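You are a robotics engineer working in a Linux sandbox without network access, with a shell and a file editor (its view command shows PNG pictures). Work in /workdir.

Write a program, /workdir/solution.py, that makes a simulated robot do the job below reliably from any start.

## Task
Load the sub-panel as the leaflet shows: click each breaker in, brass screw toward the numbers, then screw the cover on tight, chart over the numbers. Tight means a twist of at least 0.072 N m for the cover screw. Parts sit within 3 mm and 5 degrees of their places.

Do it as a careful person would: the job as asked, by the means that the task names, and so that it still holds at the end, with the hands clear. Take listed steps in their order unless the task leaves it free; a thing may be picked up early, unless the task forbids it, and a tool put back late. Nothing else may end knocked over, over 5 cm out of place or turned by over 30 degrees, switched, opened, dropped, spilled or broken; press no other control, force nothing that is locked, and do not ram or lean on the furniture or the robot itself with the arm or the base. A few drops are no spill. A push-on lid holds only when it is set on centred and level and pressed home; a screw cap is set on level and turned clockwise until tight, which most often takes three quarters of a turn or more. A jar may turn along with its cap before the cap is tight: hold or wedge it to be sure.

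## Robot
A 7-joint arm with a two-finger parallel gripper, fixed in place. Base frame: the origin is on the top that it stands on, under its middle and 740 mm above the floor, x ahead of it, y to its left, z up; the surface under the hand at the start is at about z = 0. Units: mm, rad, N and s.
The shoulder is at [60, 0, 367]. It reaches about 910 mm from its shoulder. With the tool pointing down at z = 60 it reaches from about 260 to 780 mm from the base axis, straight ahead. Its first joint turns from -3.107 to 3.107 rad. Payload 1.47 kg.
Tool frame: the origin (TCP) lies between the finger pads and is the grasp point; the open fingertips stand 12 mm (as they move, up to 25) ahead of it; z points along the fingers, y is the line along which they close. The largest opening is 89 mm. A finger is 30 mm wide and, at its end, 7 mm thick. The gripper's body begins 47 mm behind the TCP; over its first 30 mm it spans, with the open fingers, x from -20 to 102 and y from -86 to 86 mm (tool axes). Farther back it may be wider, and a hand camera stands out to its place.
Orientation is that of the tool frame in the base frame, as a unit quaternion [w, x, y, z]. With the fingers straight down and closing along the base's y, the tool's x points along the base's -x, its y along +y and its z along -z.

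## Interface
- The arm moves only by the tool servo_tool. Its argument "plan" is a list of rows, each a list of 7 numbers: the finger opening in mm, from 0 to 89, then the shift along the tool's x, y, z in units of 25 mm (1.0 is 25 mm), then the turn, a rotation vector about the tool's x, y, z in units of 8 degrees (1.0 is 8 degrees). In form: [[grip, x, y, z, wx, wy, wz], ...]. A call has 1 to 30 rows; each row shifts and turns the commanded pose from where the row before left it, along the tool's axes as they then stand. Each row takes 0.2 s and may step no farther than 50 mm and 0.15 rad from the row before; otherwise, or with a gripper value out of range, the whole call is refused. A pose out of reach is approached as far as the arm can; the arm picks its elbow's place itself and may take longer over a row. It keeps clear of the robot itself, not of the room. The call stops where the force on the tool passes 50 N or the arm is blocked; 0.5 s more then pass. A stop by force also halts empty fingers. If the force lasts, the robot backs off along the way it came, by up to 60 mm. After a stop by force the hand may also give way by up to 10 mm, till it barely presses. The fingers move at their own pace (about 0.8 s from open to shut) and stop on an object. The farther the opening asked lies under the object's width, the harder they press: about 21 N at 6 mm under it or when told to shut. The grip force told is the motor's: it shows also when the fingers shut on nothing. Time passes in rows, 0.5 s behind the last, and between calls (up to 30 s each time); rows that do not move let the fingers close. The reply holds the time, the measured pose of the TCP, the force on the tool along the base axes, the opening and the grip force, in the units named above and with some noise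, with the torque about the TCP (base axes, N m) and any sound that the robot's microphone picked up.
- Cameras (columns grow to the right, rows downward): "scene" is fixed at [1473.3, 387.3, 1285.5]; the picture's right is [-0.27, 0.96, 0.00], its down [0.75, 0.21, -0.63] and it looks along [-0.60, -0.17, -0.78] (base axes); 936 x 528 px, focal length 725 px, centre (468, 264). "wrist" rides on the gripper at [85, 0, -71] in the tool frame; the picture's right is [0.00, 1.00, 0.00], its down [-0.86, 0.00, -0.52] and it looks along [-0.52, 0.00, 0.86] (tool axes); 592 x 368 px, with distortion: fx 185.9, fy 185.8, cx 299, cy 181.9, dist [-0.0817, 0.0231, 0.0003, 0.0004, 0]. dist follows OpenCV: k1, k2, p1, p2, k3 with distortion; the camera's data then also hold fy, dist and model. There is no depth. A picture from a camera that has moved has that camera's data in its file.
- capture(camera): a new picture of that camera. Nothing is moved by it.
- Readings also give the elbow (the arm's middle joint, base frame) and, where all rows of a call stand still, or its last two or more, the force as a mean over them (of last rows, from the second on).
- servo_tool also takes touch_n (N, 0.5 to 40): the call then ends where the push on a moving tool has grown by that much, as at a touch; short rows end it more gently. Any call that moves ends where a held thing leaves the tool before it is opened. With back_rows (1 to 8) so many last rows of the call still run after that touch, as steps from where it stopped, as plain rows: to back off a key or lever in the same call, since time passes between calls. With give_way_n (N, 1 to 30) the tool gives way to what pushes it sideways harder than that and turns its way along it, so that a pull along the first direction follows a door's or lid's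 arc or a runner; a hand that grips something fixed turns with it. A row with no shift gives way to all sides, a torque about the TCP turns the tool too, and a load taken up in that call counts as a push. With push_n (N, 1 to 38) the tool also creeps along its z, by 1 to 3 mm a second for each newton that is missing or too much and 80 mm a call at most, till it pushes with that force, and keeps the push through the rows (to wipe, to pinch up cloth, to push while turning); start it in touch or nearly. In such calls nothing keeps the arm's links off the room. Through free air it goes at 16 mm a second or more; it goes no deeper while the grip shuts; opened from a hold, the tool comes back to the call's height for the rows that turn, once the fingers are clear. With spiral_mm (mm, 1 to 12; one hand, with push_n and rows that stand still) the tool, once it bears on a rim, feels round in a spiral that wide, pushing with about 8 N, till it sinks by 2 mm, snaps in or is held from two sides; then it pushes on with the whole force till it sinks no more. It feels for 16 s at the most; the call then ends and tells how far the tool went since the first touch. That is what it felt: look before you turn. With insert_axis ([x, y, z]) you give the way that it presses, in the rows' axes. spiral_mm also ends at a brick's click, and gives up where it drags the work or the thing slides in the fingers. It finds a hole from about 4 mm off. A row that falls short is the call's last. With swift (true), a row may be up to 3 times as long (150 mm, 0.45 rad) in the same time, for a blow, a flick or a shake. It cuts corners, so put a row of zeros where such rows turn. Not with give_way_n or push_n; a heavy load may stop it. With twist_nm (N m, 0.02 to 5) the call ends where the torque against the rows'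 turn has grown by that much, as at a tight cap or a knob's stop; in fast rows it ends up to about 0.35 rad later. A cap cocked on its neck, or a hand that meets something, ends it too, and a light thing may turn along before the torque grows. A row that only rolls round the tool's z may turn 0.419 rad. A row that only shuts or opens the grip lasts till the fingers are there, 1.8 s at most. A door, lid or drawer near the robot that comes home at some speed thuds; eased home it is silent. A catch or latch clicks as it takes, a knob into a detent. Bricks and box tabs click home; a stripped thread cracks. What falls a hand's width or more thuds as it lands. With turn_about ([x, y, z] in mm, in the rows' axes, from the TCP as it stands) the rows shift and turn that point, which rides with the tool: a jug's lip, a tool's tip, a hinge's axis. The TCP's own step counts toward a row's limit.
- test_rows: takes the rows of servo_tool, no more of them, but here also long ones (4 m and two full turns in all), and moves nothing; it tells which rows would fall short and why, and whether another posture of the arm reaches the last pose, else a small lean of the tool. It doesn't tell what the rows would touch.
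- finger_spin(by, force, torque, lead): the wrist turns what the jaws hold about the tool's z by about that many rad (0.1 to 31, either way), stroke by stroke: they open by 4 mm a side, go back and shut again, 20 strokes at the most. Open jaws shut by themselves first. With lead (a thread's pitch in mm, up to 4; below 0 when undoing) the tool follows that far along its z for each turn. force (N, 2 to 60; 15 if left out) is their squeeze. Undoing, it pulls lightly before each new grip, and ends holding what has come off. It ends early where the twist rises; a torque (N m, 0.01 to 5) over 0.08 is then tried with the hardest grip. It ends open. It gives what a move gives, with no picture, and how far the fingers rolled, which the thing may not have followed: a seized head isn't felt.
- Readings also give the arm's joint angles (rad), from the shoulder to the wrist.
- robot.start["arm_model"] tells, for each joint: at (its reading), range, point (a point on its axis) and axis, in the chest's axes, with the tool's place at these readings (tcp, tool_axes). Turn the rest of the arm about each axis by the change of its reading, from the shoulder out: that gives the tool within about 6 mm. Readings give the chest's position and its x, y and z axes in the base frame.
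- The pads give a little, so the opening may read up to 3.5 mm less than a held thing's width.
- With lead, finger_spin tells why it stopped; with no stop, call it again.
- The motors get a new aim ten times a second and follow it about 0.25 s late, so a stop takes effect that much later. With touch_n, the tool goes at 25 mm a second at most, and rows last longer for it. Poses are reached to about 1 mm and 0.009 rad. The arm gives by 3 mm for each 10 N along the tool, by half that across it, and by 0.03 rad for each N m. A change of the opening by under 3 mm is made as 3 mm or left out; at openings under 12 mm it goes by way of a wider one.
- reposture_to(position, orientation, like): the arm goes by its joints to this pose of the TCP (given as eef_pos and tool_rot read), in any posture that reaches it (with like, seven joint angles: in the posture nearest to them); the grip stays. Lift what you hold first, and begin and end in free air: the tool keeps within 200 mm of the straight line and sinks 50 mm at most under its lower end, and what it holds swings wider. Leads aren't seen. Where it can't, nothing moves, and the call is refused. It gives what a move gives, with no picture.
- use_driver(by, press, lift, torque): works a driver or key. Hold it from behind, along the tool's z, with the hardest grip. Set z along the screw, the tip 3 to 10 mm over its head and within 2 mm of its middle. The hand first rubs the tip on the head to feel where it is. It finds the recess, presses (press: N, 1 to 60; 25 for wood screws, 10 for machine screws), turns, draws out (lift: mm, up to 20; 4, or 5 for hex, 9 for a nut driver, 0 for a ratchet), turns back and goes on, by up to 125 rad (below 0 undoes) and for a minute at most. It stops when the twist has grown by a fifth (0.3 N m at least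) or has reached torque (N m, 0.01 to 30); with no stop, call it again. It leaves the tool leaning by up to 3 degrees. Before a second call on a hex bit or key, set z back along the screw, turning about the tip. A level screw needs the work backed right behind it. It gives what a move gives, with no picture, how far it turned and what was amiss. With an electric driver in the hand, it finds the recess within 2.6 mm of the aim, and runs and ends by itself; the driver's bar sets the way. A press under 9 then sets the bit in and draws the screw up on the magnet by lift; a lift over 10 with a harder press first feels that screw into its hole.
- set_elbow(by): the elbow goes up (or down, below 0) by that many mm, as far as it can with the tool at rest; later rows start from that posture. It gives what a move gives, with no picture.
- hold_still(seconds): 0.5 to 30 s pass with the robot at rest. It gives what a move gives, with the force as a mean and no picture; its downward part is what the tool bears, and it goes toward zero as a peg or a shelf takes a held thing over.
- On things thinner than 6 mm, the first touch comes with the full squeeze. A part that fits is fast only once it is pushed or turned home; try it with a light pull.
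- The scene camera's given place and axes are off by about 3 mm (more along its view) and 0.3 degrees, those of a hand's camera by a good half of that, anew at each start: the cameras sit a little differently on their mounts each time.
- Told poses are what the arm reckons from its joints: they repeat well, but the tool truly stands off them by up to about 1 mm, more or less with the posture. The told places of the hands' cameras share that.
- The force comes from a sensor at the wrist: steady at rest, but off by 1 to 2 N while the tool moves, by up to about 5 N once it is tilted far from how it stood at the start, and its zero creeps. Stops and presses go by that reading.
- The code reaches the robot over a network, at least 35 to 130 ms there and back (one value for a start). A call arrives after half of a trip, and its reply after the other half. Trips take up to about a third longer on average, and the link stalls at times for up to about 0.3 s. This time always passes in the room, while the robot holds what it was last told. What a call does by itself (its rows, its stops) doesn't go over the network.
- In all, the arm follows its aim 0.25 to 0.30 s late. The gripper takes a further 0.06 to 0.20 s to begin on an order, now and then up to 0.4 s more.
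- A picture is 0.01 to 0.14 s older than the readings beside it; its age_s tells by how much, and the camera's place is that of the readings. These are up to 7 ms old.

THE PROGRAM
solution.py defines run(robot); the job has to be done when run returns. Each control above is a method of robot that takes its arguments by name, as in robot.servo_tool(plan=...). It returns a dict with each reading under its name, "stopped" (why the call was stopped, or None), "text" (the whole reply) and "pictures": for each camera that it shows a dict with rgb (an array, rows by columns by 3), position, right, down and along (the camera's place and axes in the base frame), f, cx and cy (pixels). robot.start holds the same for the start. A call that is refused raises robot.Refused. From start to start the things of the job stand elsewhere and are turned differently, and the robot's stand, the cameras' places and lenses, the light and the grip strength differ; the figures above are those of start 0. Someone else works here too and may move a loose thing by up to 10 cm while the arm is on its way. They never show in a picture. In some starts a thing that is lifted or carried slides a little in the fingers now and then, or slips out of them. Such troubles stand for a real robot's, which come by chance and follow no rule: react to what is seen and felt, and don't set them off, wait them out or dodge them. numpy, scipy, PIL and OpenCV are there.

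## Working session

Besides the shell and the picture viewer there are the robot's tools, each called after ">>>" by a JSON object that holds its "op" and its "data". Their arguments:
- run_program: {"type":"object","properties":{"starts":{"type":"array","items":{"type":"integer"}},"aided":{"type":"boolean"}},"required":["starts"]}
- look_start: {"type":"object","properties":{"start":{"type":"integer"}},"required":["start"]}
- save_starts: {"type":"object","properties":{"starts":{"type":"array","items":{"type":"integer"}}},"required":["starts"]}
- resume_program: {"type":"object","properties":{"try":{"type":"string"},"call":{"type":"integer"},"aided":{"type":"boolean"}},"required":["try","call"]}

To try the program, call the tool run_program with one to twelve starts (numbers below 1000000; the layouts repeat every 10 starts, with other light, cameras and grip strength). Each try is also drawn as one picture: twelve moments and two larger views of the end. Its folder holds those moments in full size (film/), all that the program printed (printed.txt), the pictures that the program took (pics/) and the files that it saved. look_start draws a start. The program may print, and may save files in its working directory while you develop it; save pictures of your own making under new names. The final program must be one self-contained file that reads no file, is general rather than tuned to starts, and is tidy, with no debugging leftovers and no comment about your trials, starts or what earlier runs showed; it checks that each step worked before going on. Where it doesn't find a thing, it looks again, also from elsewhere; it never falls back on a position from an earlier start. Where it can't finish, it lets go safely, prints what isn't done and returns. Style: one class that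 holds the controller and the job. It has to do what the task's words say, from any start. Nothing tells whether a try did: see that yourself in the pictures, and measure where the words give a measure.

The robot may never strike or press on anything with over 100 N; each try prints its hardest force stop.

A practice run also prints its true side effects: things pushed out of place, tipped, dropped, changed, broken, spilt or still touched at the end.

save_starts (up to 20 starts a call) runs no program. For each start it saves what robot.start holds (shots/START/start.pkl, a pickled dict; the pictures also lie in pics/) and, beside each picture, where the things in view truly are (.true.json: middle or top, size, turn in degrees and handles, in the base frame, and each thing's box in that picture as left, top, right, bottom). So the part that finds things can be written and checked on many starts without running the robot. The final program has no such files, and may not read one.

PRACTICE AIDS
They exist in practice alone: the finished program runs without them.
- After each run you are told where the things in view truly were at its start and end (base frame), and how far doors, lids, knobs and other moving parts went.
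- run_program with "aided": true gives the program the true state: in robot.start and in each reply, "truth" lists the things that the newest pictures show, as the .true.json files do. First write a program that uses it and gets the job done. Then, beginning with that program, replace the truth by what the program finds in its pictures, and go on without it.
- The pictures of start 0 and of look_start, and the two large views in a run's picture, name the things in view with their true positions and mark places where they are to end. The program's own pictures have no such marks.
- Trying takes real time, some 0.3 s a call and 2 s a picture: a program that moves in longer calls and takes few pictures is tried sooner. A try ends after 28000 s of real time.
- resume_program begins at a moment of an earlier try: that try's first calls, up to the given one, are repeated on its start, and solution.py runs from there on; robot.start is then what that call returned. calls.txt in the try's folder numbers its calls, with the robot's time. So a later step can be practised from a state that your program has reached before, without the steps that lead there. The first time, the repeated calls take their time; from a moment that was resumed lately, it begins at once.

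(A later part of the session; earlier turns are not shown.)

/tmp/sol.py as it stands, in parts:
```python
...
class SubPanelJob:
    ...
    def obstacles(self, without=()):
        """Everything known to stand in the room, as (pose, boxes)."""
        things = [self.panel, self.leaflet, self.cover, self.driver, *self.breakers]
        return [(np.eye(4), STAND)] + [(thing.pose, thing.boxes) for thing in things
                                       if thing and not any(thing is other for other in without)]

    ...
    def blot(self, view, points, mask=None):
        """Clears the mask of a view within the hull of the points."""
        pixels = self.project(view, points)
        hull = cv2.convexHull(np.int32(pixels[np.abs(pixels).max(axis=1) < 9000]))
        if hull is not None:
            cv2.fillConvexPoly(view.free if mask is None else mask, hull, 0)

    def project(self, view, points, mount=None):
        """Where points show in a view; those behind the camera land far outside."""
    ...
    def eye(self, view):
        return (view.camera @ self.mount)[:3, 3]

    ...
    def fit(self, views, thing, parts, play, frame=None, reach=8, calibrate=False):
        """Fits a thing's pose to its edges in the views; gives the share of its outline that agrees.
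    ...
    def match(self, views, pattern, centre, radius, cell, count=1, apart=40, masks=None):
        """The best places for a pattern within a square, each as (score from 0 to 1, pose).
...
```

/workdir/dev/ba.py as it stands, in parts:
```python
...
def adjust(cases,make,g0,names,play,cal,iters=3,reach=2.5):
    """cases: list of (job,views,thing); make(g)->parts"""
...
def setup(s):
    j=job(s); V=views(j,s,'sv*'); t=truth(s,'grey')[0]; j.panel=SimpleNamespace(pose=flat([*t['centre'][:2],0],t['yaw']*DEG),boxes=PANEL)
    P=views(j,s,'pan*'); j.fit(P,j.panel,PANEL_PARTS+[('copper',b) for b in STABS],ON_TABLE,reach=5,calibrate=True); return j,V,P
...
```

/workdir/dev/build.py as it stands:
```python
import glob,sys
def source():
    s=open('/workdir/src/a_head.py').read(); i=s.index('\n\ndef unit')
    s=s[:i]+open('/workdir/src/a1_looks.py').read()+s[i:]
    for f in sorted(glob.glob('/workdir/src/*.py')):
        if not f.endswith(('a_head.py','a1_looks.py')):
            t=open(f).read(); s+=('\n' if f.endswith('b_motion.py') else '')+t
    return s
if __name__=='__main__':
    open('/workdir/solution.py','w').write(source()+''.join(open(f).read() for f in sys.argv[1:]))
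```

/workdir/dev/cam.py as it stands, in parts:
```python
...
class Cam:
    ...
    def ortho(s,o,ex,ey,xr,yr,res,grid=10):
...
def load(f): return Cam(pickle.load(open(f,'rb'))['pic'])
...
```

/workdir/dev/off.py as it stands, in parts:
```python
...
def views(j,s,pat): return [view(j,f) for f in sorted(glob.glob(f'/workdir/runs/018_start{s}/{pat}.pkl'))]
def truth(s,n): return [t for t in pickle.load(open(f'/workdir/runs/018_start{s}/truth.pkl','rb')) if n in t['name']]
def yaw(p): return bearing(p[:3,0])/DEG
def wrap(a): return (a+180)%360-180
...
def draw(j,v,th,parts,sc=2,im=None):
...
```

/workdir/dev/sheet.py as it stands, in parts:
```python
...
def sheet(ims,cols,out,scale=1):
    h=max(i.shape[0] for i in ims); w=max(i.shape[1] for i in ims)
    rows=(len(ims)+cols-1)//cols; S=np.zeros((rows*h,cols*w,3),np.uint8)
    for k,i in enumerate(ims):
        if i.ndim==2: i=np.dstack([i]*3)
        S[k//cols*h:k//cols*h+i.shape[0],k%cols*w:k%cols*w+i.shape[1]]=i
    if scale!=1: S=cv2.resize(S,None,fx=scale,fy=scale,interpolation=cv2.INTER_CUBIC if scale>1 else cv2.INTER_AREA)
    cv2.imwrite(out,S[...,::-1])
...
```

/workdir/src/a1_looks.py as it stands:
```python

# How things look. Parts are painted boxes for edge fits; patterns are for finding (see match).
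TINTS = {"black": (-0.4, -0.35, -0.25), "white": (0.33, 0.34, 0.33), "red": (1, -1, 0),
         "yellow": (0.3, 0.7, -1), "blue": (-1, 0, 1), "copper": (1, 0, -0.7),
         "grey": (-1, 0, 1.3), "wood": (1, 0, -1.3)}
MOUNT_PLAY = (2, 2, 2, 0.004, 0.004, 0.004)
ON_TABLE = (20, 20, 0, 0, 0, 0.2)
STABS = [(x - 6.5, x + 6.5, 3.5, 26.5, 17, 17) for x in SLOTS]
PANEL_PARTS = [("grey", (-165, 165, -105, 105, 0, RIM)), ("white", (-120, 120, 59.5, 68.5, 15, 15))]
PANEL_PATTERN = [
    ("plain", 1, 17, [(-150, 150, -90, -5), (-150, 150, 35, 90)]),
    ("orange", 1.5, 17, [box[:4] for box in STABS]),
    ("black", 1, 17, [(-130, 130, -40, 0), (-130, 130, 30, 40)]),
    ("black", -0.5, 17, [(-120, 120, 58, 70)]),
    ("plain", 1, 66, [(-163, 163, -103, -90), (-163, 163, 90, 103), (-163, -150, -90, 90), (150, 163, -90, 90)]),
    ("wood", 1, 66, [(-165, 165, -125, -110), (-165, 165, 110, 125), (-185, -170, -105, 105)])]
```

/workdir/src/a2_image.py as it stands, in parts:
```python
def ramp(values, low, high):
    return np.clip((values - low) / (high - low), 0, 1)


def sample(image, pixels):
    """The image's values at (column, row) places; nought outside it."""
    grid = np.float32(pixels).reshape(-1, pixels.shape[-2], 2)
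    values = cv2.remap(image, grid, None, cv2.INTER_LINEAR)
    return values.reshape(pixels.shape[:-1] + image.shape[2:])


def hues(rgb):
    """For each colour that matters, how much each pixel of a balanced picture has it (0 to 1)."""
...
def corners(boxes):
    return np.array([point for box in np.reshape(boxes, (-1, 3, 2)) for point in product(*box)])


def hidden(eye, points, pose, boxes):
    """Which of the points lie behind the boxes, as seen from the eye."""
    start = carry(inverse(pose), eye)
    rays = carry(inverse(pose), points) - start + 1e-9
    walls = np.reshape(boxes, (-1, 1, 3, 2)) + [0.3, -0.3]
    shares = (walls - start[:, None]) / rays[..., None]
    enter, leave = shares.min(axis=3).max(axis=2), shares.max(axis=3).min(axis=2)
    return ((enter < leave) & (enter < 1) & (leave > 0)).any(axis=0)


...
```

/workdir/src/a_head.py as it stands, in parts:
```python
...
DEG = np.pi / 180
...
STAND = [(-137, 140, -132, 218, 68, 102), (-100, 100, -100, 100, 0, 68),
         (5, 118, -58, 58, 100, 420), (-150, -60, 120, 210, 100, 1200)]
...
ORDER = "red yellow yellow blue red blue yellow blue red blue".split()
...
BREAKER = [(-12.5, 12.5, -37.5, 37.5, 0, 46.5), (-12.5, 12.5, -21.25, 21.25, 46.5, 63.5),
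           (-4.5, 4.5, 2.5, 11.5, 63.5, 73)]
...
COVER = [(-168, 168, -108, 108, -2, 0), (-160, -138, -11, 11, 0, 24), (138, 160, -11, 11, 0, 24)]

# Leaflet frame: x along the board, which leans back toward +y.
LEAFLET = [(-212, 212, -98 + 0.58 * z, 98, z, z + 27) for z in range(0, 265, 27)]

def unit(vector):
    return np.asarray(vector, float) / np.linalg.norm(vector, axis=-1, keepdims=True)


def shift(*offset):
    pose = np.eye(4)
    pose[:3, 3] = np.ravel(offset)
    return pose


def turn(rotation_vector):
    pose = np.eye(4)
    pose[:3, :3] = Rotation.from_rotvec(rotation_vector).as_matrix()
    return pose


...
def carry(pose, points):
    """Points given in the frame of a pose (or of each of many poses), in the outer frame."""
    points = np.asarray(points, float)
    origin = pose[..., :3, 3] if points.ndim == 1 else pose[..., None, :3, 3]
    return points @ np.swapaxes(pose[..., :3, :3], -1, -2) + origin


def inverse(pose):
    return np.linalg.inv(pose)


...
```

View /workdir/start0/pics/000_scene.png

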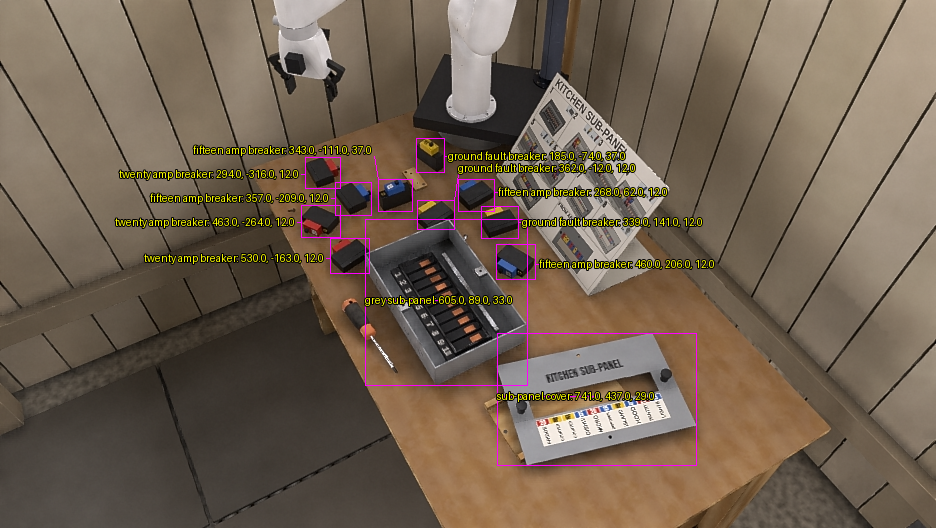

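```bash
cd /workdir; sed -i 's/^SLOTS = .*/SLOTS = (np.arange(10) - 4.5) * 25.46/' src/a_head.py; sed -i 's/^STABS = .*/STABS = [(x - 6.25, x + 6.25, 3.75, 26.35, 15.8, 15.8) for x in SLOTS]/; s/(-120, 120, 59.5, 68.5, 15, 15)/(-120, 120, 60.4, 68.9, 15.4, 15.4)/' src/a1_looks.py; cat > dev/o1.py <<'E'
import pickle,numpy as np,cv2,glob,sys
sys.path.insert(0,'dev'); from cam import *; from sheet import sheet
ims=[]
for s,n in ((23,'cov1'),(25,'cov0')):
    T=pickle.load(open(f'runs/018_start{s}/truth.pkl','rb')); t=[t for t in T if 'l cover' in t['name']][0]; ex,ey=fr(t['yaw'])
    c=load(f'runs/018_start{s}/{n}.pkl'); ims.append(c.ortho([*t['centre'][:2],18],ex,ey,(-180,180),(-120,120),0.42)[...,::-1])
for s in (23,25):
    T=pickle.load(open(f'runs/018_start{s}/truth.pkl','rb')); t=[t for t in T if 'driver' in t['name']][0]; ex,ey=fr(t['yaw']); print(t)
    c=load(f'runs/018_start{s}/drv0.pkl'); ims.append(c.ortho([*t['centre'][:2],13],ex,ey,(-120,120),(-50,50),0.28)[...,::-1])
sheet(ims,2,'v/a.png')
for s in range(20,30):
    T=pickle.load(open(f'runs/018_start{s}/truth.pkl','rb')); print([(t['centre'],t['yaw'],t['tilt']) for t in T if 'l cover' in t['name'] or 'leaflet' in t['name']])
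E
python3 dev/o1.py
```

```text
{'name': 'cross screwdriver', 'centre': [753.0, -54.0, 15.0], 'size': [204.0, 34.0, 31.0], 'yaw': 41.0, 'tilt': 0, 'foot_top_z': [0.0, 31.0], 'handles': [[710.0, -91.0, 15.0]]}
{'name': 'cross screwdriver', 'centre': [682.0, -121.0, 15.0], 'size': [204.0, 34.0, 31.0], 'yaw': 38.0, 'tilt': 0, 'foot_top_z': [0.0, 31.0], 'handles': [[637.0, -156.0, 15.0]]}
[([741.0, 437.0, 29.0], 119.0, 0), ([277.0, 314.0, 133.0], 43.0, 0)]
[([741.0, 464.0, 29.0], 154.0, 0), ([278.0, 366.0, 133.0], 42.0, 0)]
[([895.0, -140.0, 26.0], -66.0, 7), ([379.0, 129.0, 133.0], 0.0, 0)]
[([812.0, 270.0, 29.0], -58.0, 0), ([319.0, 293.0, 133.0], 46.0, 0)]
[([756.0, 476.0, 29.0], 44.0, 0), ([347.0, 430.0, 133.0], 50.0, 0)]
[([749.0, 326.0, 29.0], -46.0, 0), ([318.0, 260.0, 133.0], 41.0, 0)]
[([792.0, 365.0, 29.0], 153.0, 0), ([320.0, 269.0, 133.0], 41.0, 0)]
[([833.0, 232.0, 29.0], 131.0, 0), ([305.0, 271.0, 133.0], 46.0, 0)]
[([817.0, 369.0, 28.0], -69.0, 5), ([291.0, 239.0, 133.0], 49.0, 0)]
[([795.0, 377.0, 26.0], 123.0, 4), ([311.0, 388.0, 133.0], 42.0, 0)]
```

View /workdir/v/a.png

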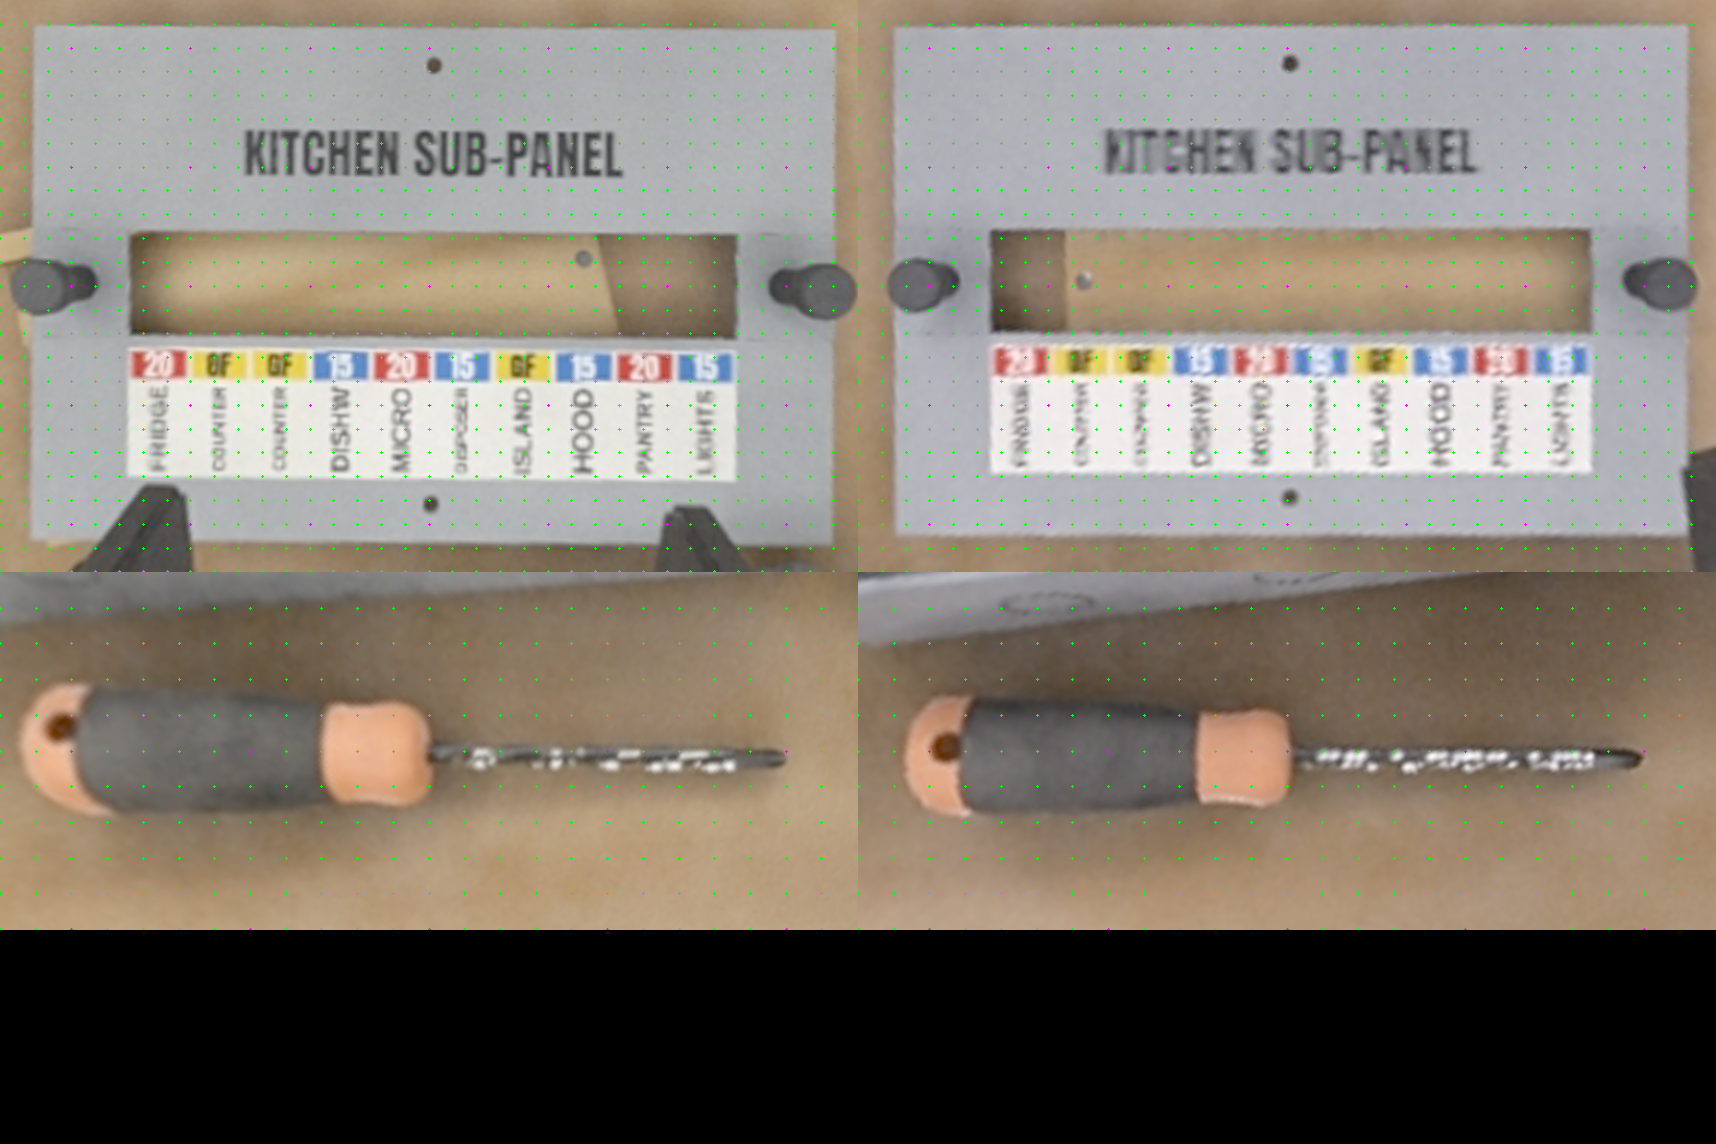

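```bash
cd /workdir; python3 - <<'E'
s=open('src/a_head.py').read()
i=s.index('# Leaflet frame'); j=s.index('\n\ndef unit')
s=s[:i]+'''# Leaflet frame: x along the board's lower edge, y up the leaning board, z out of its face.
LEAFLET = [(-212, 212, 0, 306, -60, 0), (-212, 212, 30, 235, -115, -60), (-212, 212, 60, 165, -170, -115)]

# Driver frame: x toward the tip, from the middle of the handle.
DRIVER = [(-55, 56, -17, 17, -16, 16), (56, 154, -3, 3, -3, 3)]
'''+s[j:]
open('src/a_head.py','w').write(s)
E
cat >> src/a1_looks.py <<'E'
COVER_PARTS = [("grey", (-168, 168, -108, 108, -2, 0)), ("white", (-127.5, 127.5, -80, -26, 0, 0))]
WINDOW = (-128, 128, -22, 22, 0, 0)
COVER_PATTERN = [
    ("grey", 2, 16, [(-160, 160, 70, 102), (-160, 160, -102, -45), (-160, 160, 28, 42)]),
    ("wood", 1.5, 16, [(-122, 122, -16, 16)]),
    ("plain", -1, 16, [(-122, 122, -37, -28)]),
    ("wood", 1, 16, [(-165, 165, -130, -115), (-165, 165, 115, 130), (-190, -175, -105, 105),
                     (175, 190, -105, 105)])]
LEAFLET_PATTERN = [("wood", 1, 0, [(-200, 200, -120, -102)])] + [
    (hue, weight, z, [(x0, x1, 0.577 * z - 104, 0.577 * z - 88) for x0, x1 in stretches])
    for z in (15, 120, 245) for hue, weight, stretches in (
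        ("grey", 0.5, [(-205, 205)]), ("white", 0.5, [(-205, -150), (150, 205)]),
        ("white", -0.5, [(-260, -218), (218, 260)]))]
DRIVER_PARTS = [("black", (-38, 26, -15.5, 15.5, 0, 0)), ("copper", (29, 56, -13.5, 13.5, 0, 0)),
                ("grey", (58, 150, -2.5, 2.5, 0, 0))]
DRIVER_PATTERN = [("orange", 1, 18, [(-53, -43, -9, 9)]), ("orange", 1, 16, [(32, 53, -10, 10)]),
                  ("plain", 1, 18, [(-34, 24, -11, 11)]), ("wood", -0.5, 8, [(65, 145, -2, 2)]),
                  ("wood", 0.5, 8, [(65, 145, -16, -8), (65, 145, 8, 16)])]
BREAKER_PATTERNS = {
    "lying": [("bright", 1.5, 25, [(16, 30, -19, 19)]), ("black", 1, 25, [(-30, 12, -35, 35)]),
              ("wood", 0.5, 20, [(-32, 14, -48, -41), (-32, 14, 41, 48), (-43, -36, -37, 37)]),
              ("wood", 0.4, 20, [(19, 32, -38, -26), (19, 32, 26, 38)])],
    "upright": [("bright", 1.5, 58, [(-11, 11, -19, 19)]),
                ("wood", -1, 44, [(-11, 11, -36, -25), (-11, 11, 25, 36)]),
                ("black", 0.5, 15, [(-11, 11, -36, 36)]),
                ("wood", 0.9, 40, [(-30, -17, -37, 37), (17, 30, -37, 37)])],
    "on end": [("bright", 1.5, 55, [(17, 30, -11, 11)]), ("black", 1, 72, [(-30, 12, -11, 11)]),
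               ("wood", 0.9, 65, [(-32, 32, -30, -17), (-32, 32, 17, 30)])]}
E
cat > dev/t3.py <<'E'
from off import *
from ba import setup
ims=[]
BOARD=shift(0,-96,0)@turn(X*60*DEG)
for s in range(20,30):
    j,V,P=setup(s); t0=time.time()
    t=truth(s,'leaflet')[0]; R=j.match(V,LEAFLET_PATTERN,(450,0),500,8,count=2,apart=80)
    th=SimpleNamespace(pose=R[0][1]@BOARD,boxes=LEAFLET); q=j.fit(V,th,[('white',(-210,210,0,306,0,0))],ON_TABLE,reach=8); p=th.pose@inverse(BOARD); j.leaflet=th
    print(s,'leaf %.2f %.2f'%(R[0][0],R[1][0]),R[0][1][:2,3]-t['centre'][:2],'%.2f'%q,p[:2,3]-t['centre'][:2],'%.1f'%wrap(yaw(p)-t['yaw']),end=' | ')
    if s in (22,25): ims+=[draw(j,v,th,[('white',(-210,210,0,306,0,0))],1) for v in V[2:5]]
    t=truth(s,'l cover')[0]; R=j.match(V,COVER_PATTERN,(600,100),500,5,count=2,apart=80)
    th=SimpleNamespace(pose=shift(Z*18)@R[0][1],boxes=COVER); parts=COVER_PARTS+[('wood',WINDOW)]; q=j.fit(V,th,parts,(20,20,5,.1,.1,.2),reach=8); p=th.pose; j.cover=th
    print('cov %.2f %.2f'%(R[0][0],R[1][0]),'%.2f'%q,carry(p,[0,0,11])-t['centre'],'%.1f tilt %.1f'%(wrap(yaw(p)-t['yaw']),np.arccos(p[2,2])/DEG-t['tilt']),end=' | ')
    if s in (22,25): ims+=[draw(j,v,th,parts,1) for v in V[3:6]]
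    t=truth(s,'driver')[0]; R=j.match(V,DRIVER_PATTERN,(500,0),450,4,count=2,apart=80)
    th=SimpleNamespace(pose=shift(Z*15)@R[0][1]@turn(Y*4*DEG),boxes=DRIVER); D=views(j,s,'drv0'); q=j.fit(D,th,DRIVER_PARTS,ON_TABLE,reach=8); p=th.pose
    print('drv %.2f %.2f'%(R[0][0],R[1][0]),'%.2f'%q,(p[:3,3]-t['handles'][0])@p[:3,:3],'%.1f'%wrap(yaw(p)-t['yaw']),'%.1fs'%(time.time()-t0))
    if s in (22,25,28): ims+=[draw(j,D[0],th,DRIVER_PARTS,1)]
sheet(ims,3,'/workdir/v/a.png')
E
cd dev; python3 t3.py
```

```text
20 leaf 0.81 0.69 [5. 6.] 0.63 [-0.41  0.16] 0.3 | cov 0.92 0.76 0.82 [-1.17  2.66 -1.09] 0.4 tilt 0.2 | drv 0.89 0.67 0.00 [7.16 0.66 0.5 ] 0.0 1.8s
21 leaf 0.80 0.69 [4. 2.] 0.78 [-1.57  1.59] 0.2 | cov 0.92 0.77 0.82 [-1.42 -0.11 -0.67] 0.3 tilt 0.3 | drv 0.91 0.64 0.00 [ 5.76 -2.58  0.4 ] 0.5 1.8s
22 leaf 0.76 0.67 [ 7. -1.] 0.62 [ 0.68 -0.53] 0.4 | cov 0.91 0.77 0.83 [ 1.18  0.52 -0.13] 0.3 tilt -0.3 | drv 0.87 0.67 0.00 [7.24 2.29 0.51] -1.3 1.9s
23 leaf 0.84 0.70 [3. 3.] 0.76 [0.41 0.63] -0.5 | cov 0.92 0.78 0.90 [ 0.12 -0.54 -0.95] -0.4 tilt 0.2 | drv 0.86 0.63 0.00 [ 6.43 -1.84  0.45] 1.5 1.8s
24 leaf 0.75 0.67 [-1.  2.] 0.64 [-0.16  2.67] 0.6 | cov 0.92 0.79 0.83 [-0.77  1.12  0.63] -0.4 tilt 0.5 | drv 0.89 0.63 0.00 [ 0.04 -2.27  0.  ] 0.7 1.8s
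25 leaf 0.81 0.67 [4. 4.] 0.71 [ 1.62 -0.83] -0.0 | cov 0.93 0.78 0.87 [ 1.07  1.34 -1.02] 0.3 tilt 0.1 | drv 0.86 0.63 0.00 [ 7.98 -1.    0.56] -1.1 1.8s
26 leaf 0.81 0.67 [2. 3.] 0.74 [ 0.76 -0.35] 0.0 | cov 0.94 0.77 0.79 [-1.09  2.02 -0.87] 0.0 tilt 0.5 | drv 0.91 0.63 0.00 [ 5.97 -2.28  0.42] 0.5 1.7s
27 leaf 0.80 0.69 [1. 1.] 0.71 [-1.56 -0.51] -0.3 | cov 0.90 0.78 0.81 [-1.5   0.89 -0.11] -0.3 tilt 0.5 | drv 0.88 0.62 0.00 [7.05 0.31 0.49] 0.5 1.7s
28 leaf 0.79 0.70 [-1.  1.] 0.80 [1.11 0.59] -0.3 | cov 0.90 0.78 0.83 [ 1.19  0.18 -0.74] 0.4 tilt -0.1 | drv 0.89 0.63 0.00 [ 8.56 -0.62  0.6 ] -1.3 1.8s
29 leaf 0.81 0.69 [3. 4.] 0.68 [1.46 2.05] -0.1 | cov 0.92 0.78 0.85 [ 1.28  1.27 -0.4 ] -0.4 tilt 0.5 | drv 0.91 0.66 0.00 [7.31 2.07 0.51] -2.0 1.8s
```

View /workdir/v/a.png

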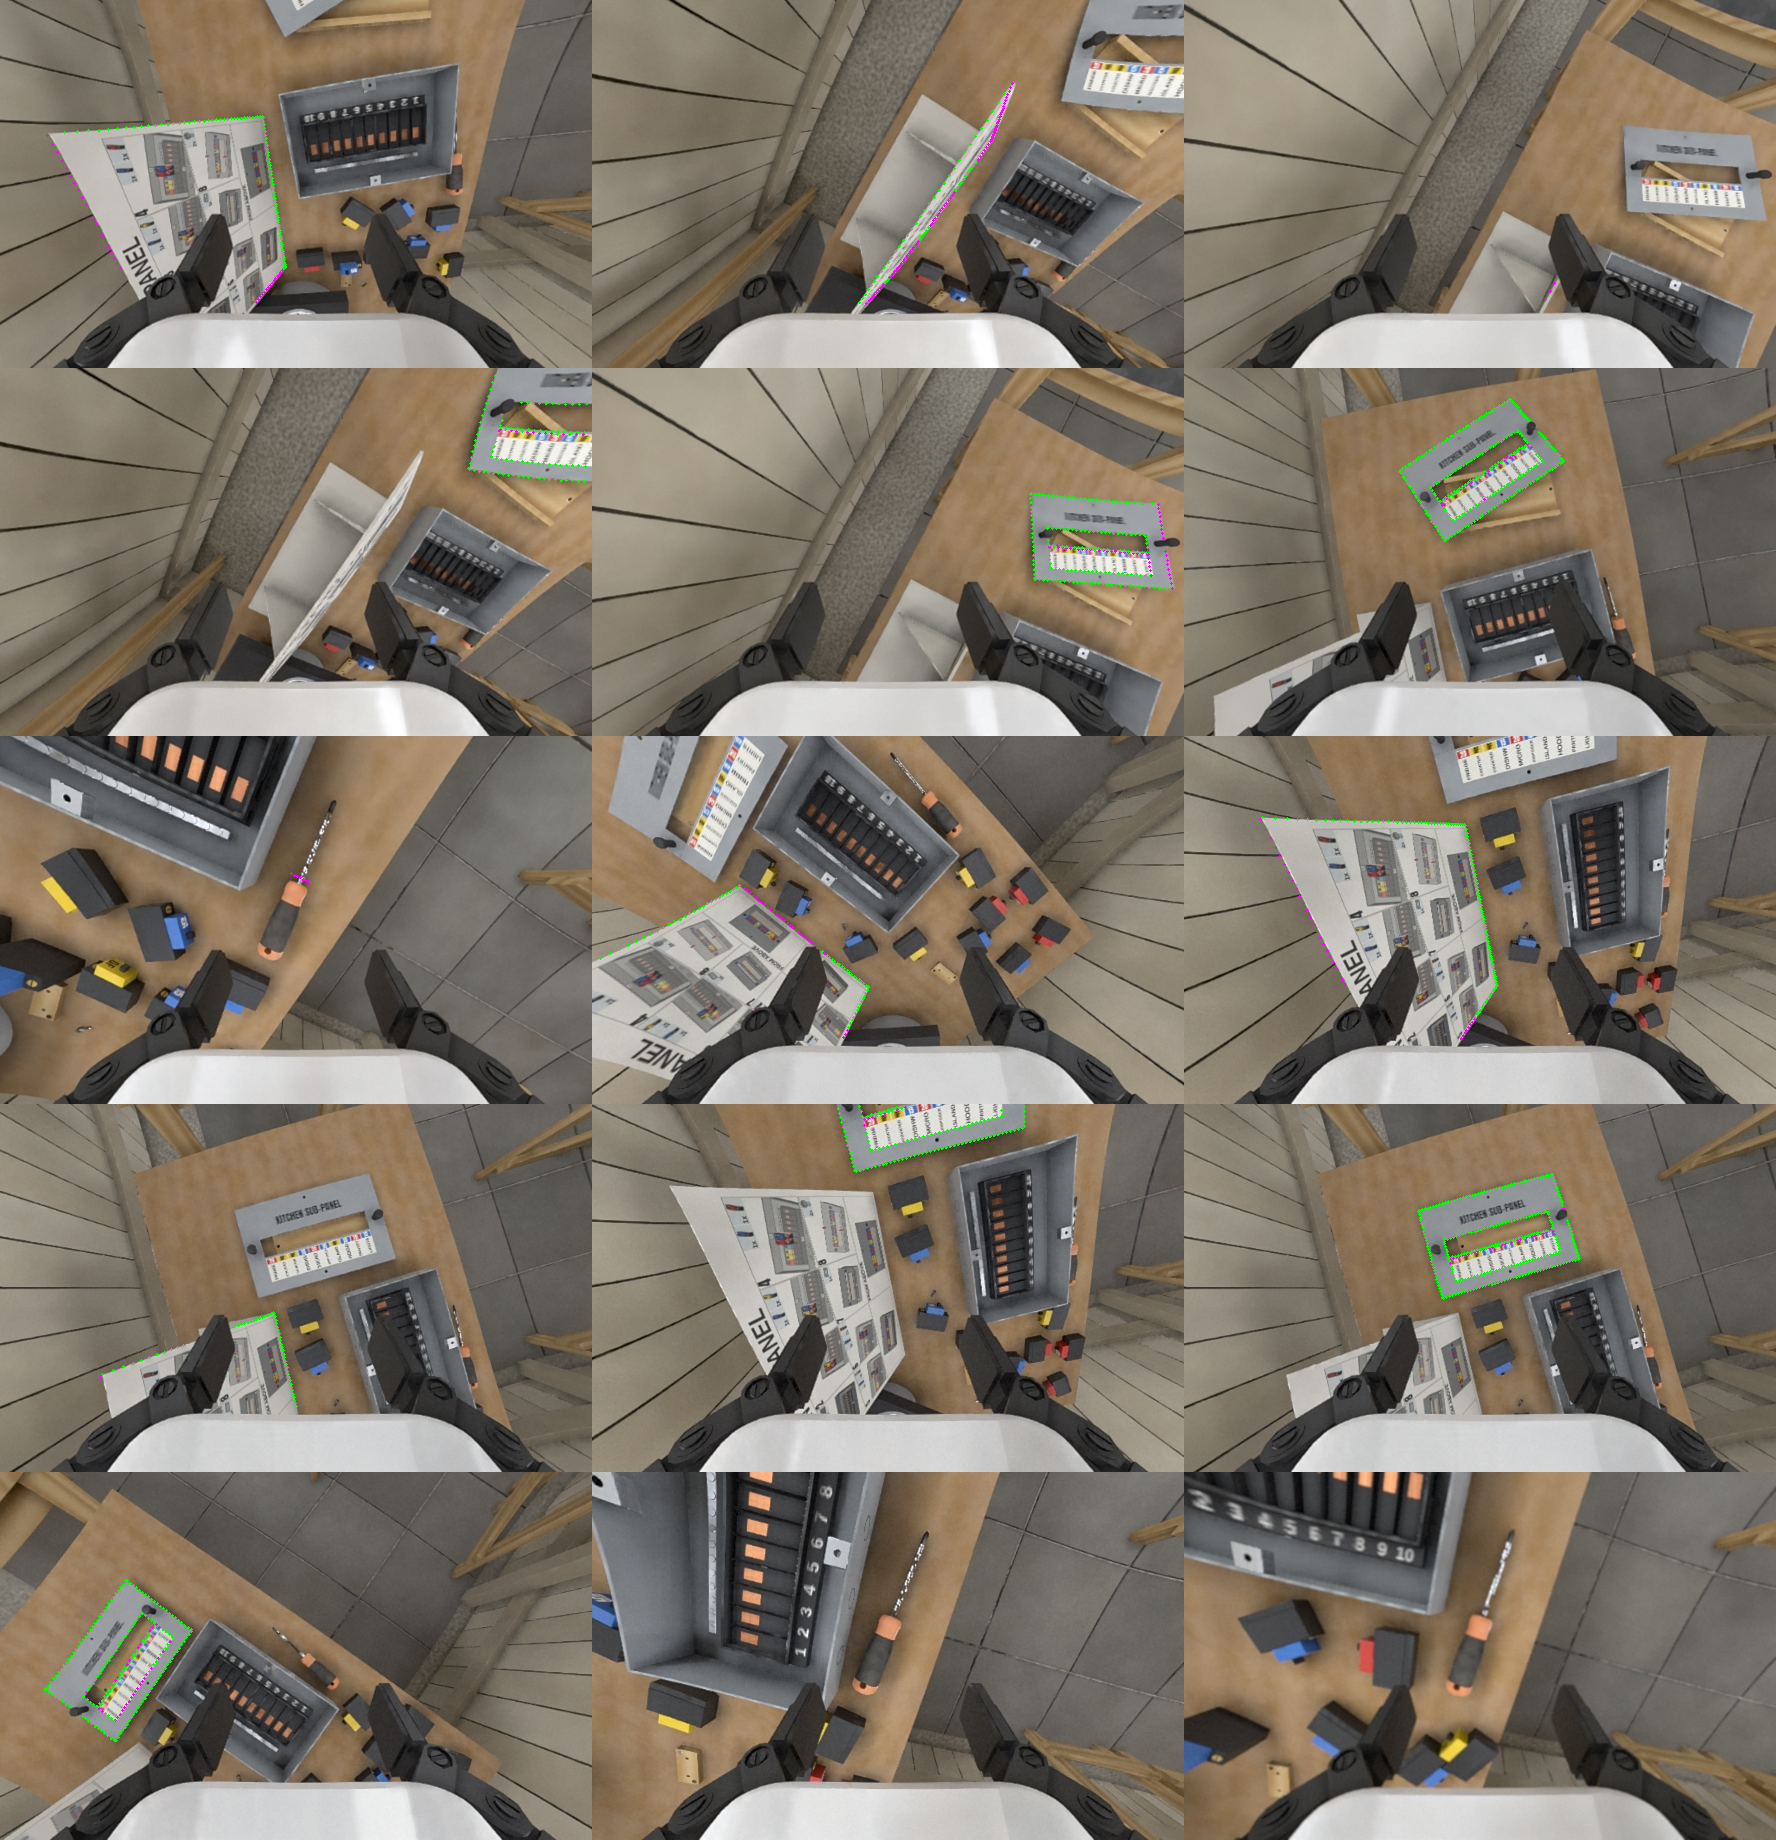

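```bash
cd /workdir; python3 - <<'E'
import re
def sub(f,a,b):
    s=open(f).read(); assert a in s,(f,a); open(f,'w').write(s.replace(a,b))
sub('src/a2_image.py','(enter < leave) & (enter < 1) & (leave > 0)','(enter < leave) & (leave < 1) & (leave > 0)')
sub('src/a_head.py','DRIVER = [(-55, 56, -17, 17, -16, 16), (56, 154, -3, 3, -3, 3)]','DRIVER = [(-46, 61, -17, 17, -16, 16), (61, 159, -3, 3, -3, 3)]')
sub('src/a1_looks.py','''[("black", (-38, 26, -15.5, 15.5, 0, 0)), ("copper", (29, 56, -13.5, 13.5, 0, 0)),
                ("grey", (58, 150, -2.5, 2.5, 0, 0))]''','''[("grey", (-32, 33, -15.5, 15.5, 0, 0)), ("copper", (33, 60, -13.5, 13.5, 0, 0)),
                ("grey", (60, 159, -2.5, 2.5, 0, 0))]''')
sub('src/a1_looks.py','''[("orange", 1, 18, [(-53, -43, -9, 9)]), ("orange", 1, 16, [(32, 53, -10, 10)]),
                  ("plain", 1, 18, [(-34, 24, -11, 11)]), ("wood", -0.5, 8, [(65, 145, -2, 2)]),
                  ("wood", 0.5, 8, [(65, 145, -16, -8), (65, 145, 8, 16)])]''','''[("orange", 1, 18, [(-46, -36, -9, 9)]), ("orange", 1, 16, [(38, 59, -10, 10)]),
                  ("plain", 1, 18, [(-27, 30, -11, 11)]), ("wood", -0.5, 8, [(70, 150, -2, 2)]),
                  ("wood", 0.5, 8, [(70, 150, -16, -8), (70, 150, 8, 16)])]''')
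E
cat > src/d_find.py <<'E'

    # ------------------------------------------------------------------------- finding the things

    def open_masks(self, views):
        """For each view, where it shows the table and not the hand or one of the big things."""
        masks = [view.free.copy() for view in views]
        for view, mask in zip(views, masks):
            for pose, boxes in [(np.eye(4), STAND[:1]), (np.eye(4), STAND[1:2])] + [
                    (thing.pose, thing.boxes[:4]) for thing in (self.panel, self.cover, self.leaflet) if thing]:
                ends = carry(pose, corners(boxes))
                self.blot(view, np.linspace(ends[:, None], ends, 6).reshape(-1, 3), mask)
        return masks

    def shown(self, views, hue, points, without=()):
        """The mean of a hue at the points, wherever the views show them; nought if none does."""
        values = [0.0]
        for view in views:
            pixels = self.project(view, points)
            seen = sample(view.free, pixels) > 0.99
            for screen in self.obstacles(without):
                seen &= ~hidden(self.eye(view), points, *screen)
            values += sample(view.hues[hue], pixels)[seen].tolist()
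        return sum(values) / max(len(values) - 1, 1)

    def fit_breaker(self, views, breaker, play=ON_TABLE, frame=None, reach=6):
        """Fits a breaker and tells which end has the brass screw; gives how well it agrees."""
        parts = [("black", BREAKER[0]), (breaker.colour, BREAKER[1])]
        agreement = self.fit(views, breaker, parts, play, frame, reach)
        ends = [breaker.pose, breaker.pose @ turn(Z * np.pi)]
        signs = []
        for end in ends:
            toggle = carry(end, list(product((-2, 2), (5, 7, 9), (66, 70))))
            brass = carry(end, list(product((-2, 0, 2), (-31, -29, -27), (47.5,))))
            signs.append(self.shown(views, "black", toggle) - self.shown(views, "black", brass))
        breaker.pose, breaker.sure = ends[int(np.argmax(signs))], abs(signs[0] - signs[1])
        head = carry(breaker.pose, list(product((-11, 0, 11), (-18, -9, 0, 9, 18), (50, 55, 60))))
        return agreement * ramp(self.shown(views, breaker.colour, head, [breaker]), 0.2, 0.5)

    def find_breakers(self, views, centre, radius):
        """All loose breakers that the views show within a square."""
        masks, guesses = self.open_masks(views), []
        for rest, pattern in BREAKER_PATTERNS.items():
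            for score, pose in self.match(views, pattern, centre, radius, 3, 16, 22, masks):
                pose = pose @ RESTS[rest]
                head = carry(pose, list(product((-8, 8), (-15, 0, 15), (50, 60))))
                colour = max(set(ORDER), key=lambda hue: self.shown(views, hue, head))
                guess = SimpleNamespace(pose=pose, boxes=BREAKER, colour=colour, rest=rest, score=score)
                if score > 0.68:
                    guess.agree = self.fit_breaker(views, guess, reach=4)
                    guess.merit = score + guess.agree
                    guesses.append(guess)
        found = []
        for guess in sorted(guesses, key=lambda guess: -guess.merit):
            core = carry(guess.pose, [0, 0, 55])
            if guess.merit > 1.1 and all(
                    np.linalg.norm((core - carry(other.pose, [0, 0, 55]))[:2]) > 23 for other in found):
                found.append(guess)
        self.guesses = guesses
        return found
E
cat >> src/a2_image.py <<'E'


# A breaker's frame in that of its pattern, for each way that it can rest; the leaflet's likewise.
RESTS = {"lying": shift(-32, 0, 12.5) @ turn(Y * np.pi / 2), "upright": np.eye(4),
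         "on end": shift(-32, 0, 37.5) @ turn(Y * np.pi / 2) @ turn(Z * np.pi / 2)}
BOARD = shift(0, -96, 0) @ turn(X * np.pi / 3)
E
cat >> dev/ba.py <<'E'
def big(j,V):
    R=j.match(V,LEAFLET_PATTERN,(450,0),500,8); th=SimpleNamespace(pose=R[0][1]@BOARD,boxes=LEAFLET); j.fit(V,th,[('white',(-210,210,0,306,0,0))],ON_TABLE); j.leaflet=th
    R=j.match(V,COVER_PATTERN,(600,100),500,5); th=SimpleNamespace(pose=shift(Z*18)@R[0][1],boxes=COVER); j.fit(V,th,COVER_PARTS+[('wood',WINDOW)],(20,20,5,.1,.1,.2)); j.cover=th
E
cat > dev/t4.py <<'E'
from off import *
from ba import setup,big
COL={'twenty':'red','ground':'yellow','fifteen':'blue'}
for s in range(20,30):
    j,V,P=setup(s); big(j,V); t0=time.time(); T=truth(s,'breaker')
    F=j.find_breakers(V,(400,0),450); print(s,len(F),'%.1fs'%(time.time()-t0),end=' ')
    for b in F:
        c=carry(b.pose,[0,0,36.5]); t=min(T,key=lambda t:np.linalg.norm(c-t['centre'])); e=np.linalg.norm(c-t['centre'])
        bad=e>4 or COL[t['name'].split()[0]]!=b.colour
        print('%s%s%.2f/%.2f'%('!!' if bad else '',b.rest[0],b.score,b.agree)+('(%.0f %s)'%(e,c.round()) if bad else ''),end=' ')
    rest=[g for g in j.guesses if not any(g is f for f in F) and min(np.linalg.norm(carry(g.pose,[0,0,36.5])-t['centre']) for t in T)>5]
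    print('| wrong best',[(g.rest[0],round(g.score,2),round(float(g.agree),2)) for g in sorted(rest,key=lambda g:-g.merit)[:2]])
E
cd dev; python3 t4.py
```

```text
20 10 3.3s l0.97/0.97 l0.94/0.92 l0.96/0.86 l0.95/0.86 l0.95/0.84 l0.96/0.78 l0.89/0.82 l0.94/0.75 u0.72/0.74 !!l0.68/0.44(30 [319. 163.  13.]) | wrong best [('l', 0.75, 0.37), ('o', 0.74, 0.32)]
21 10 3.0s l0.93/0.96 l0.90/0.97 l0.95/0.91 l0.93/0.93 l0.94/0.89 l0.95/0.88 l0.89/0.93 l0.92/0.86 l0.92/0.83 l0.83/0.79 | wrong best [('o', 0.82, 0.59), ('o', 0.85, 0.37)]
22 10 3.1s l0.97/0.96 l0.96/0.96 l0.95/0.91 l0.93/0.90 l0.93/0.89 l0.90/0.89 l0.93/0.83 u0.68/0.97 l0.75/0.88 u0.69/0.91 | wrong best [('o', 0.71, 0.38), ('l', 0.73, 0.35)]
23 10 3.1s l0.97/0.97 l0.93/0.97 l0.94/0.92 l0.97/0.87 l0.95/0.88 l0.96/0.86 l0.92/0.89 l0.93/0.88 l0.96/0.84 u0.75/0.95 | wrong best [('l', 0.7, 0.41), ('o', 0.84, 0.23)]
24 9 3.3s l0.95/0.94 l0.96/0.91 l0.92/0.94 l0.93/0.91 l0.93/0.89 l0.91/0.88 l0.95/0.84 l0.89/0.88 l0.88/0.61 | wrong best [('o', 0.82, 0.5), ('o', 0.81, 0.36)]
25 10 2.7s l0.96/0.98 l0.95/0.92 l0.96/0.86 l0.94/0.84 l0.96/0.81 l0.95/0.81 l0.93/0.82 l0.92/0.84 l0.92/0.81 l0.96/0.72 | wrong best [('l', 0.74, 0.36), ('l', 0.71, 0.38)]
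26 10 3.3s l0.97/0.93 l0.92/0.98 l0.96/0.92 l0.93/0.91 l0.87/0.92 l0.96/0.82 l0.95/0.77 l0.93/0.77 l0.80/0.85 u0.81/0.72 | wrong best [('l', 0.71, 0.35), ('l', 0.75, 0.3)]
27 10 3.5s l0.97/0.93 l0.95/0.88 l0.95/0.86 l0.93/0.87 l0.91/0.85 l0.87/0.81 l0.91/0.74 u0.72/0.84 u0.69/0.81 u0.75/0.75 | wrong best [('l', 0.72, 0.4), ('l', 0.75, 0.36)]
28 9 2.6s l0.96/0.88 l0.92/0.91 l0.95/0.88 l0.95/0.82 l0.92/0.83 l0.95/0.78 l0.95/0.78 l0.87/0.84 l0.87/0.69 | wrong best [('l', 0.74, 0.31), ('o', 0.69, 0.36)]
29 10 2.7s l0.95/0.98 l0.96/0.94 l0.95/0.93 l0.92/0.91 l0.96/0.87 l0.92/0.90 l0.91/0.90 l0.94/0.86 l0.93/0.86 l0.94/0.81 | wrong best [('o', 0.81, 0.57), ('o', 0.82, 0.43)]
```

```bash
cd /workdir; cat > dev/ed.py <<'E'
def sub(f,a,b):
    f='/workdir/src/'+f; s=open(f).read(); assert s.count(a)==1,(f,s.count(a),a); open(f,'w').write(s.replace(a,b))
def between(f,a,b,new):
    f='/workdir/src/'+f; s=open(f).read(); i=s.index(a); k=s.index(b,i+len(a)) if b else len(s); open(f,'w').write(s[:i]+new+s[k:])
E
cd dev; python3 - <<'E'
from ed import *
between('a1_looks.py','    "upright": [','    "on end"','''    "upright": [("bright", 1.5, 55, [(-11, 11, -19, 19)]), ("wood", -1, 30, [(-11, 11, -36, 36)]),
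                ("black", 0.7, 40, [(-11, 11, -36, -25), (-11, 11, 25, 36)]),
                ("wood", 0.6, 55, [(-34, -20, -37, 37), (20, 34, -37, 37)])],
''')
sub('d_find.py','score > 0.68','score > 0.64')
E
python3 t4.py; cat > ba3.py <<'E'
from ba import *
C=[];D=[]
for s in range(20,30):
    j,V,P=setup(s); big(j,V); j.breakers=j.find_breakers(V,(400,0),450); B=views(j,s,'brk*')
    for v in B: v.hues=None
    for b in j.breakers:
        W=[v for v in B if np.linalg.norm(j.eye(v)[:2]-b.pose[:2,3])<130]
        if len(W)>=2 and b.agree>0.7: C.append((j,W,b))
    K=views(j,s,'cov*')
    for v in K: v.hues=None
    D.append((j,K,j.cover))
print(len(C))
for col in ('red','blue','yellow'):
    def make(g): return [('black',(-g[0],g[0],-g[1],g[1],0,g[2])),(col,(-g[3],g[3],-g[4],g[5],g[6],g[7]))]
    adjust([c for c in C if c[2].colour==col],make,[12.5,37.5,46.5,12.5,21.25,21.25,46.5,63.5],'hx hy top kx ky0 ky1 k0 k1'.split(),ON_TABLE,False,iters=2)
def make(g): return [('grey',(-168,168,-108,108,-2,0)),('white',(-g[0],g[0],g[1],g[2],0,0)),('wood',(-g[3],g[3],g[4],g[5],0,0))]
adjust(D,make,[127.5,-80,-26,128,-22,22],'cx cy0 cy1 wx wy0 wy1'.split(),(20,20,5,.1,.1,.2),False,iters=2)
for s,(j,K,th) in zip(range(20,30),D): print(s,carry(th.pose,[0,0,11])-truth(s,'l cover')[0]['centre'],th.pose[2,3].round(2),(np.arccos(th.pose[2,2])/DEG).round(2))
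E
python3 ba3.py
```

```text
20 11 3.6s l0.97/0.97 l0.94/0.92 l0.96/0.86 l0.95/0.86 l0.95/0.84 l0.96/0.78 l0.89/0.82 u0.74/0.95 l0.94/0.75 u0.76/0.76 !!l0.68/0.44(30 [319. 163.  13.]) | wrong best [('l', 0.75, 0.37), ('o', 0.74, 0.32)]
21 10 3.1s l0.93/0.96 l0.90/0.97 l0.95/0.91 l0.93/0.93 l0.94/0.89 l0.95/0.88 l0.89/0.93 l0.92/0.86 l0.92/0.83 l0.83/0.79 | wrong best [('o', 0.82, 0.59), ('o', 0.85, 0.37)]
22 10 3.4s l0.97/0.96 l0.96/0.96 l0.95/0.91 l0.93/0.90 l0.93/0.89 l0.90/0.89 l0.93/0.83 u0.77/0.98 u0.73/0.91 l0.75/0.88 | wrong best [('o', 0.71, 0.38), ('l', 0.73, 0.35)]
23 10 3.4s l0.97/0.97 l0.93/0.97 l0.94/0.92 l0.97/0.87 l0.95/0.88 l0.96/0.86 l0.92/0.89 l0.93/0.88 l0.96/0.84 u0.83/0.95 | wrong best [('l', 0.7, 0.41), ('o', 0.84, 0.23)]
24 9 3.8s l0.95/0.94 l0.96/0.91 l0.92/0.94 l0.93/0.91 l0.93/0.89 l0.91/0.88 l0.95/0.84 l0.89/0.88 l0.88/0.61 | wrong best [('o', 0.82, 0.5), ('o', 0.81, 0.36)]
25 10 2.9s l0.96/0.98 l0.95/0.92 l0.96/0.86 l0.94/0.84 l0.96/0.81 l0.95/0.81 l0.93/0.82 l0.92/0.84 l0.92/0.81 l0.96/0.72 | wrong best [('l', 0.74, 0.36), ('l', 0.71, 0.38)]
26 10 3.6s l0.97/0.93 l0.92/0.98 l0.96/0.92 l0.93/0.91 l0.87/0.92 l0.96/0.82 l0.95/0.77 l0.93/0.77 l0.80/0.85 u0.84/0.73 | wrong best [('l', 0.71, 0.35), ('l', 0.75, 0.3)]
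27 10 4.2s l0.97/0.93 l0.95/0.88 l0.95/0.86 l0.93/0.87 l0.91/0.85 l0.87/0.81 l0.91/0.74 u0.79/0.84 u0.77/0.81 u0.83/0.75 | wrong best [('l', 0.72, 0.4), ('l', 0.75, 0.36)]
28 10 3.3s l0.96/0.88 l0.92/0.91 l0.95/0.88 l0.95/0.82 l0.92/0.83 l0.95/0.78 l0.95/0.78 l0.87/0.84 u0.72/0.89 l0.87/0.69 | wrong best [('l', 0.74, 0.31), ('o', 0.69, 0.36)]
29 10 3.3s l0.95/0.98 l0.96/0.94 l0.95/0.93 l0.92/0.91 l0.96/0.87 l0.92/0.90 l0.91/0.90 l0.94/0.86 l0.93/0.86 l0.94/0.81 | wrong best [('o', 0.81, 0.57), ('o', 0.82, 0.43)]
32
{'hx': 12.13, 'hy': 37.36, 'top': 46.62, 'kx': 12.34, 'ky0': 20.97, 'ky1': 20.9, 'k0': 46.57, 'k1': 63.39} med 0.351
{'hx': 11.97, 'hy': 37.31, 'top': 46.65, 'kx': 12.25, 'ky0': 20.84, 'ky1': 20.83, 'k0': 46.59, 'k1': 63.34} med 0.287
{'hx': 12.07, 'hy': 37.34, 'top': 46.62, 'kx': 12.27, 'ky0': 20.98, 'ky1': 20.96, 'k0': 46.53, 'k1': 63.45} med 0.347
{'hx': 11.97, 'hy': 37.27, 'top': 46.64, 'kx': 12.23, 'ky0': 20.88, 'ky1': 20.85, 'k0': 46.55, 'k1': 63.41} med 0.235
{'hx': 12.16, 'hy': 37.35, 'top': 46.55, 'kx': 12.21, 'ky0': 20.93, 'ky1': 21.0, 'k0': 46.55, 'k1': 63.61} med 0.295
{'hx': 12.04, 'hy': 37.33, 'top': 46.54, 'kx': 12.2, 'ky0': 20.9, 'ky1': 20.92, 'k0': 46.54, 'k1': 63.58} med 0.204
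{'cx': 127.51, 'cy0': -81.07, 'cy1': -26.15, 'wx': 127.51, 'wy0': -21.93, 'wy1': 21.92} med 0.212
{'cx': 127.51, 'cy0': -81.2, 'cy1': -26.2, 'wx': 127.37, 'wy0': -21.92, 'wy1': 21.9} med 0.159
20 [-1.43  0.84 -2.18] 15.82 0.2
21 [-1.32 -0.38 -0.19] 17.81 0.17
22 [-0.28 -0.17 -0.87] 14.22 7.19
23 [ 0.22 -0.61 -0.1 ] 17.9 0.21
24 [0.12 0.45 0.18] 18.18 0.09
25 [ 0.52 -0.12 -0.98] 17.02 0.13
26 [ 0.17  0.4  -0.45] 17.55 0.11
27 [-1.12 -0.15 -0.29] 17.71 0.14
28 [-0.11  0.7   0.5 ] 17.55 5.1
29 [0.6  0.56 0.43] 15.45 4.03
```

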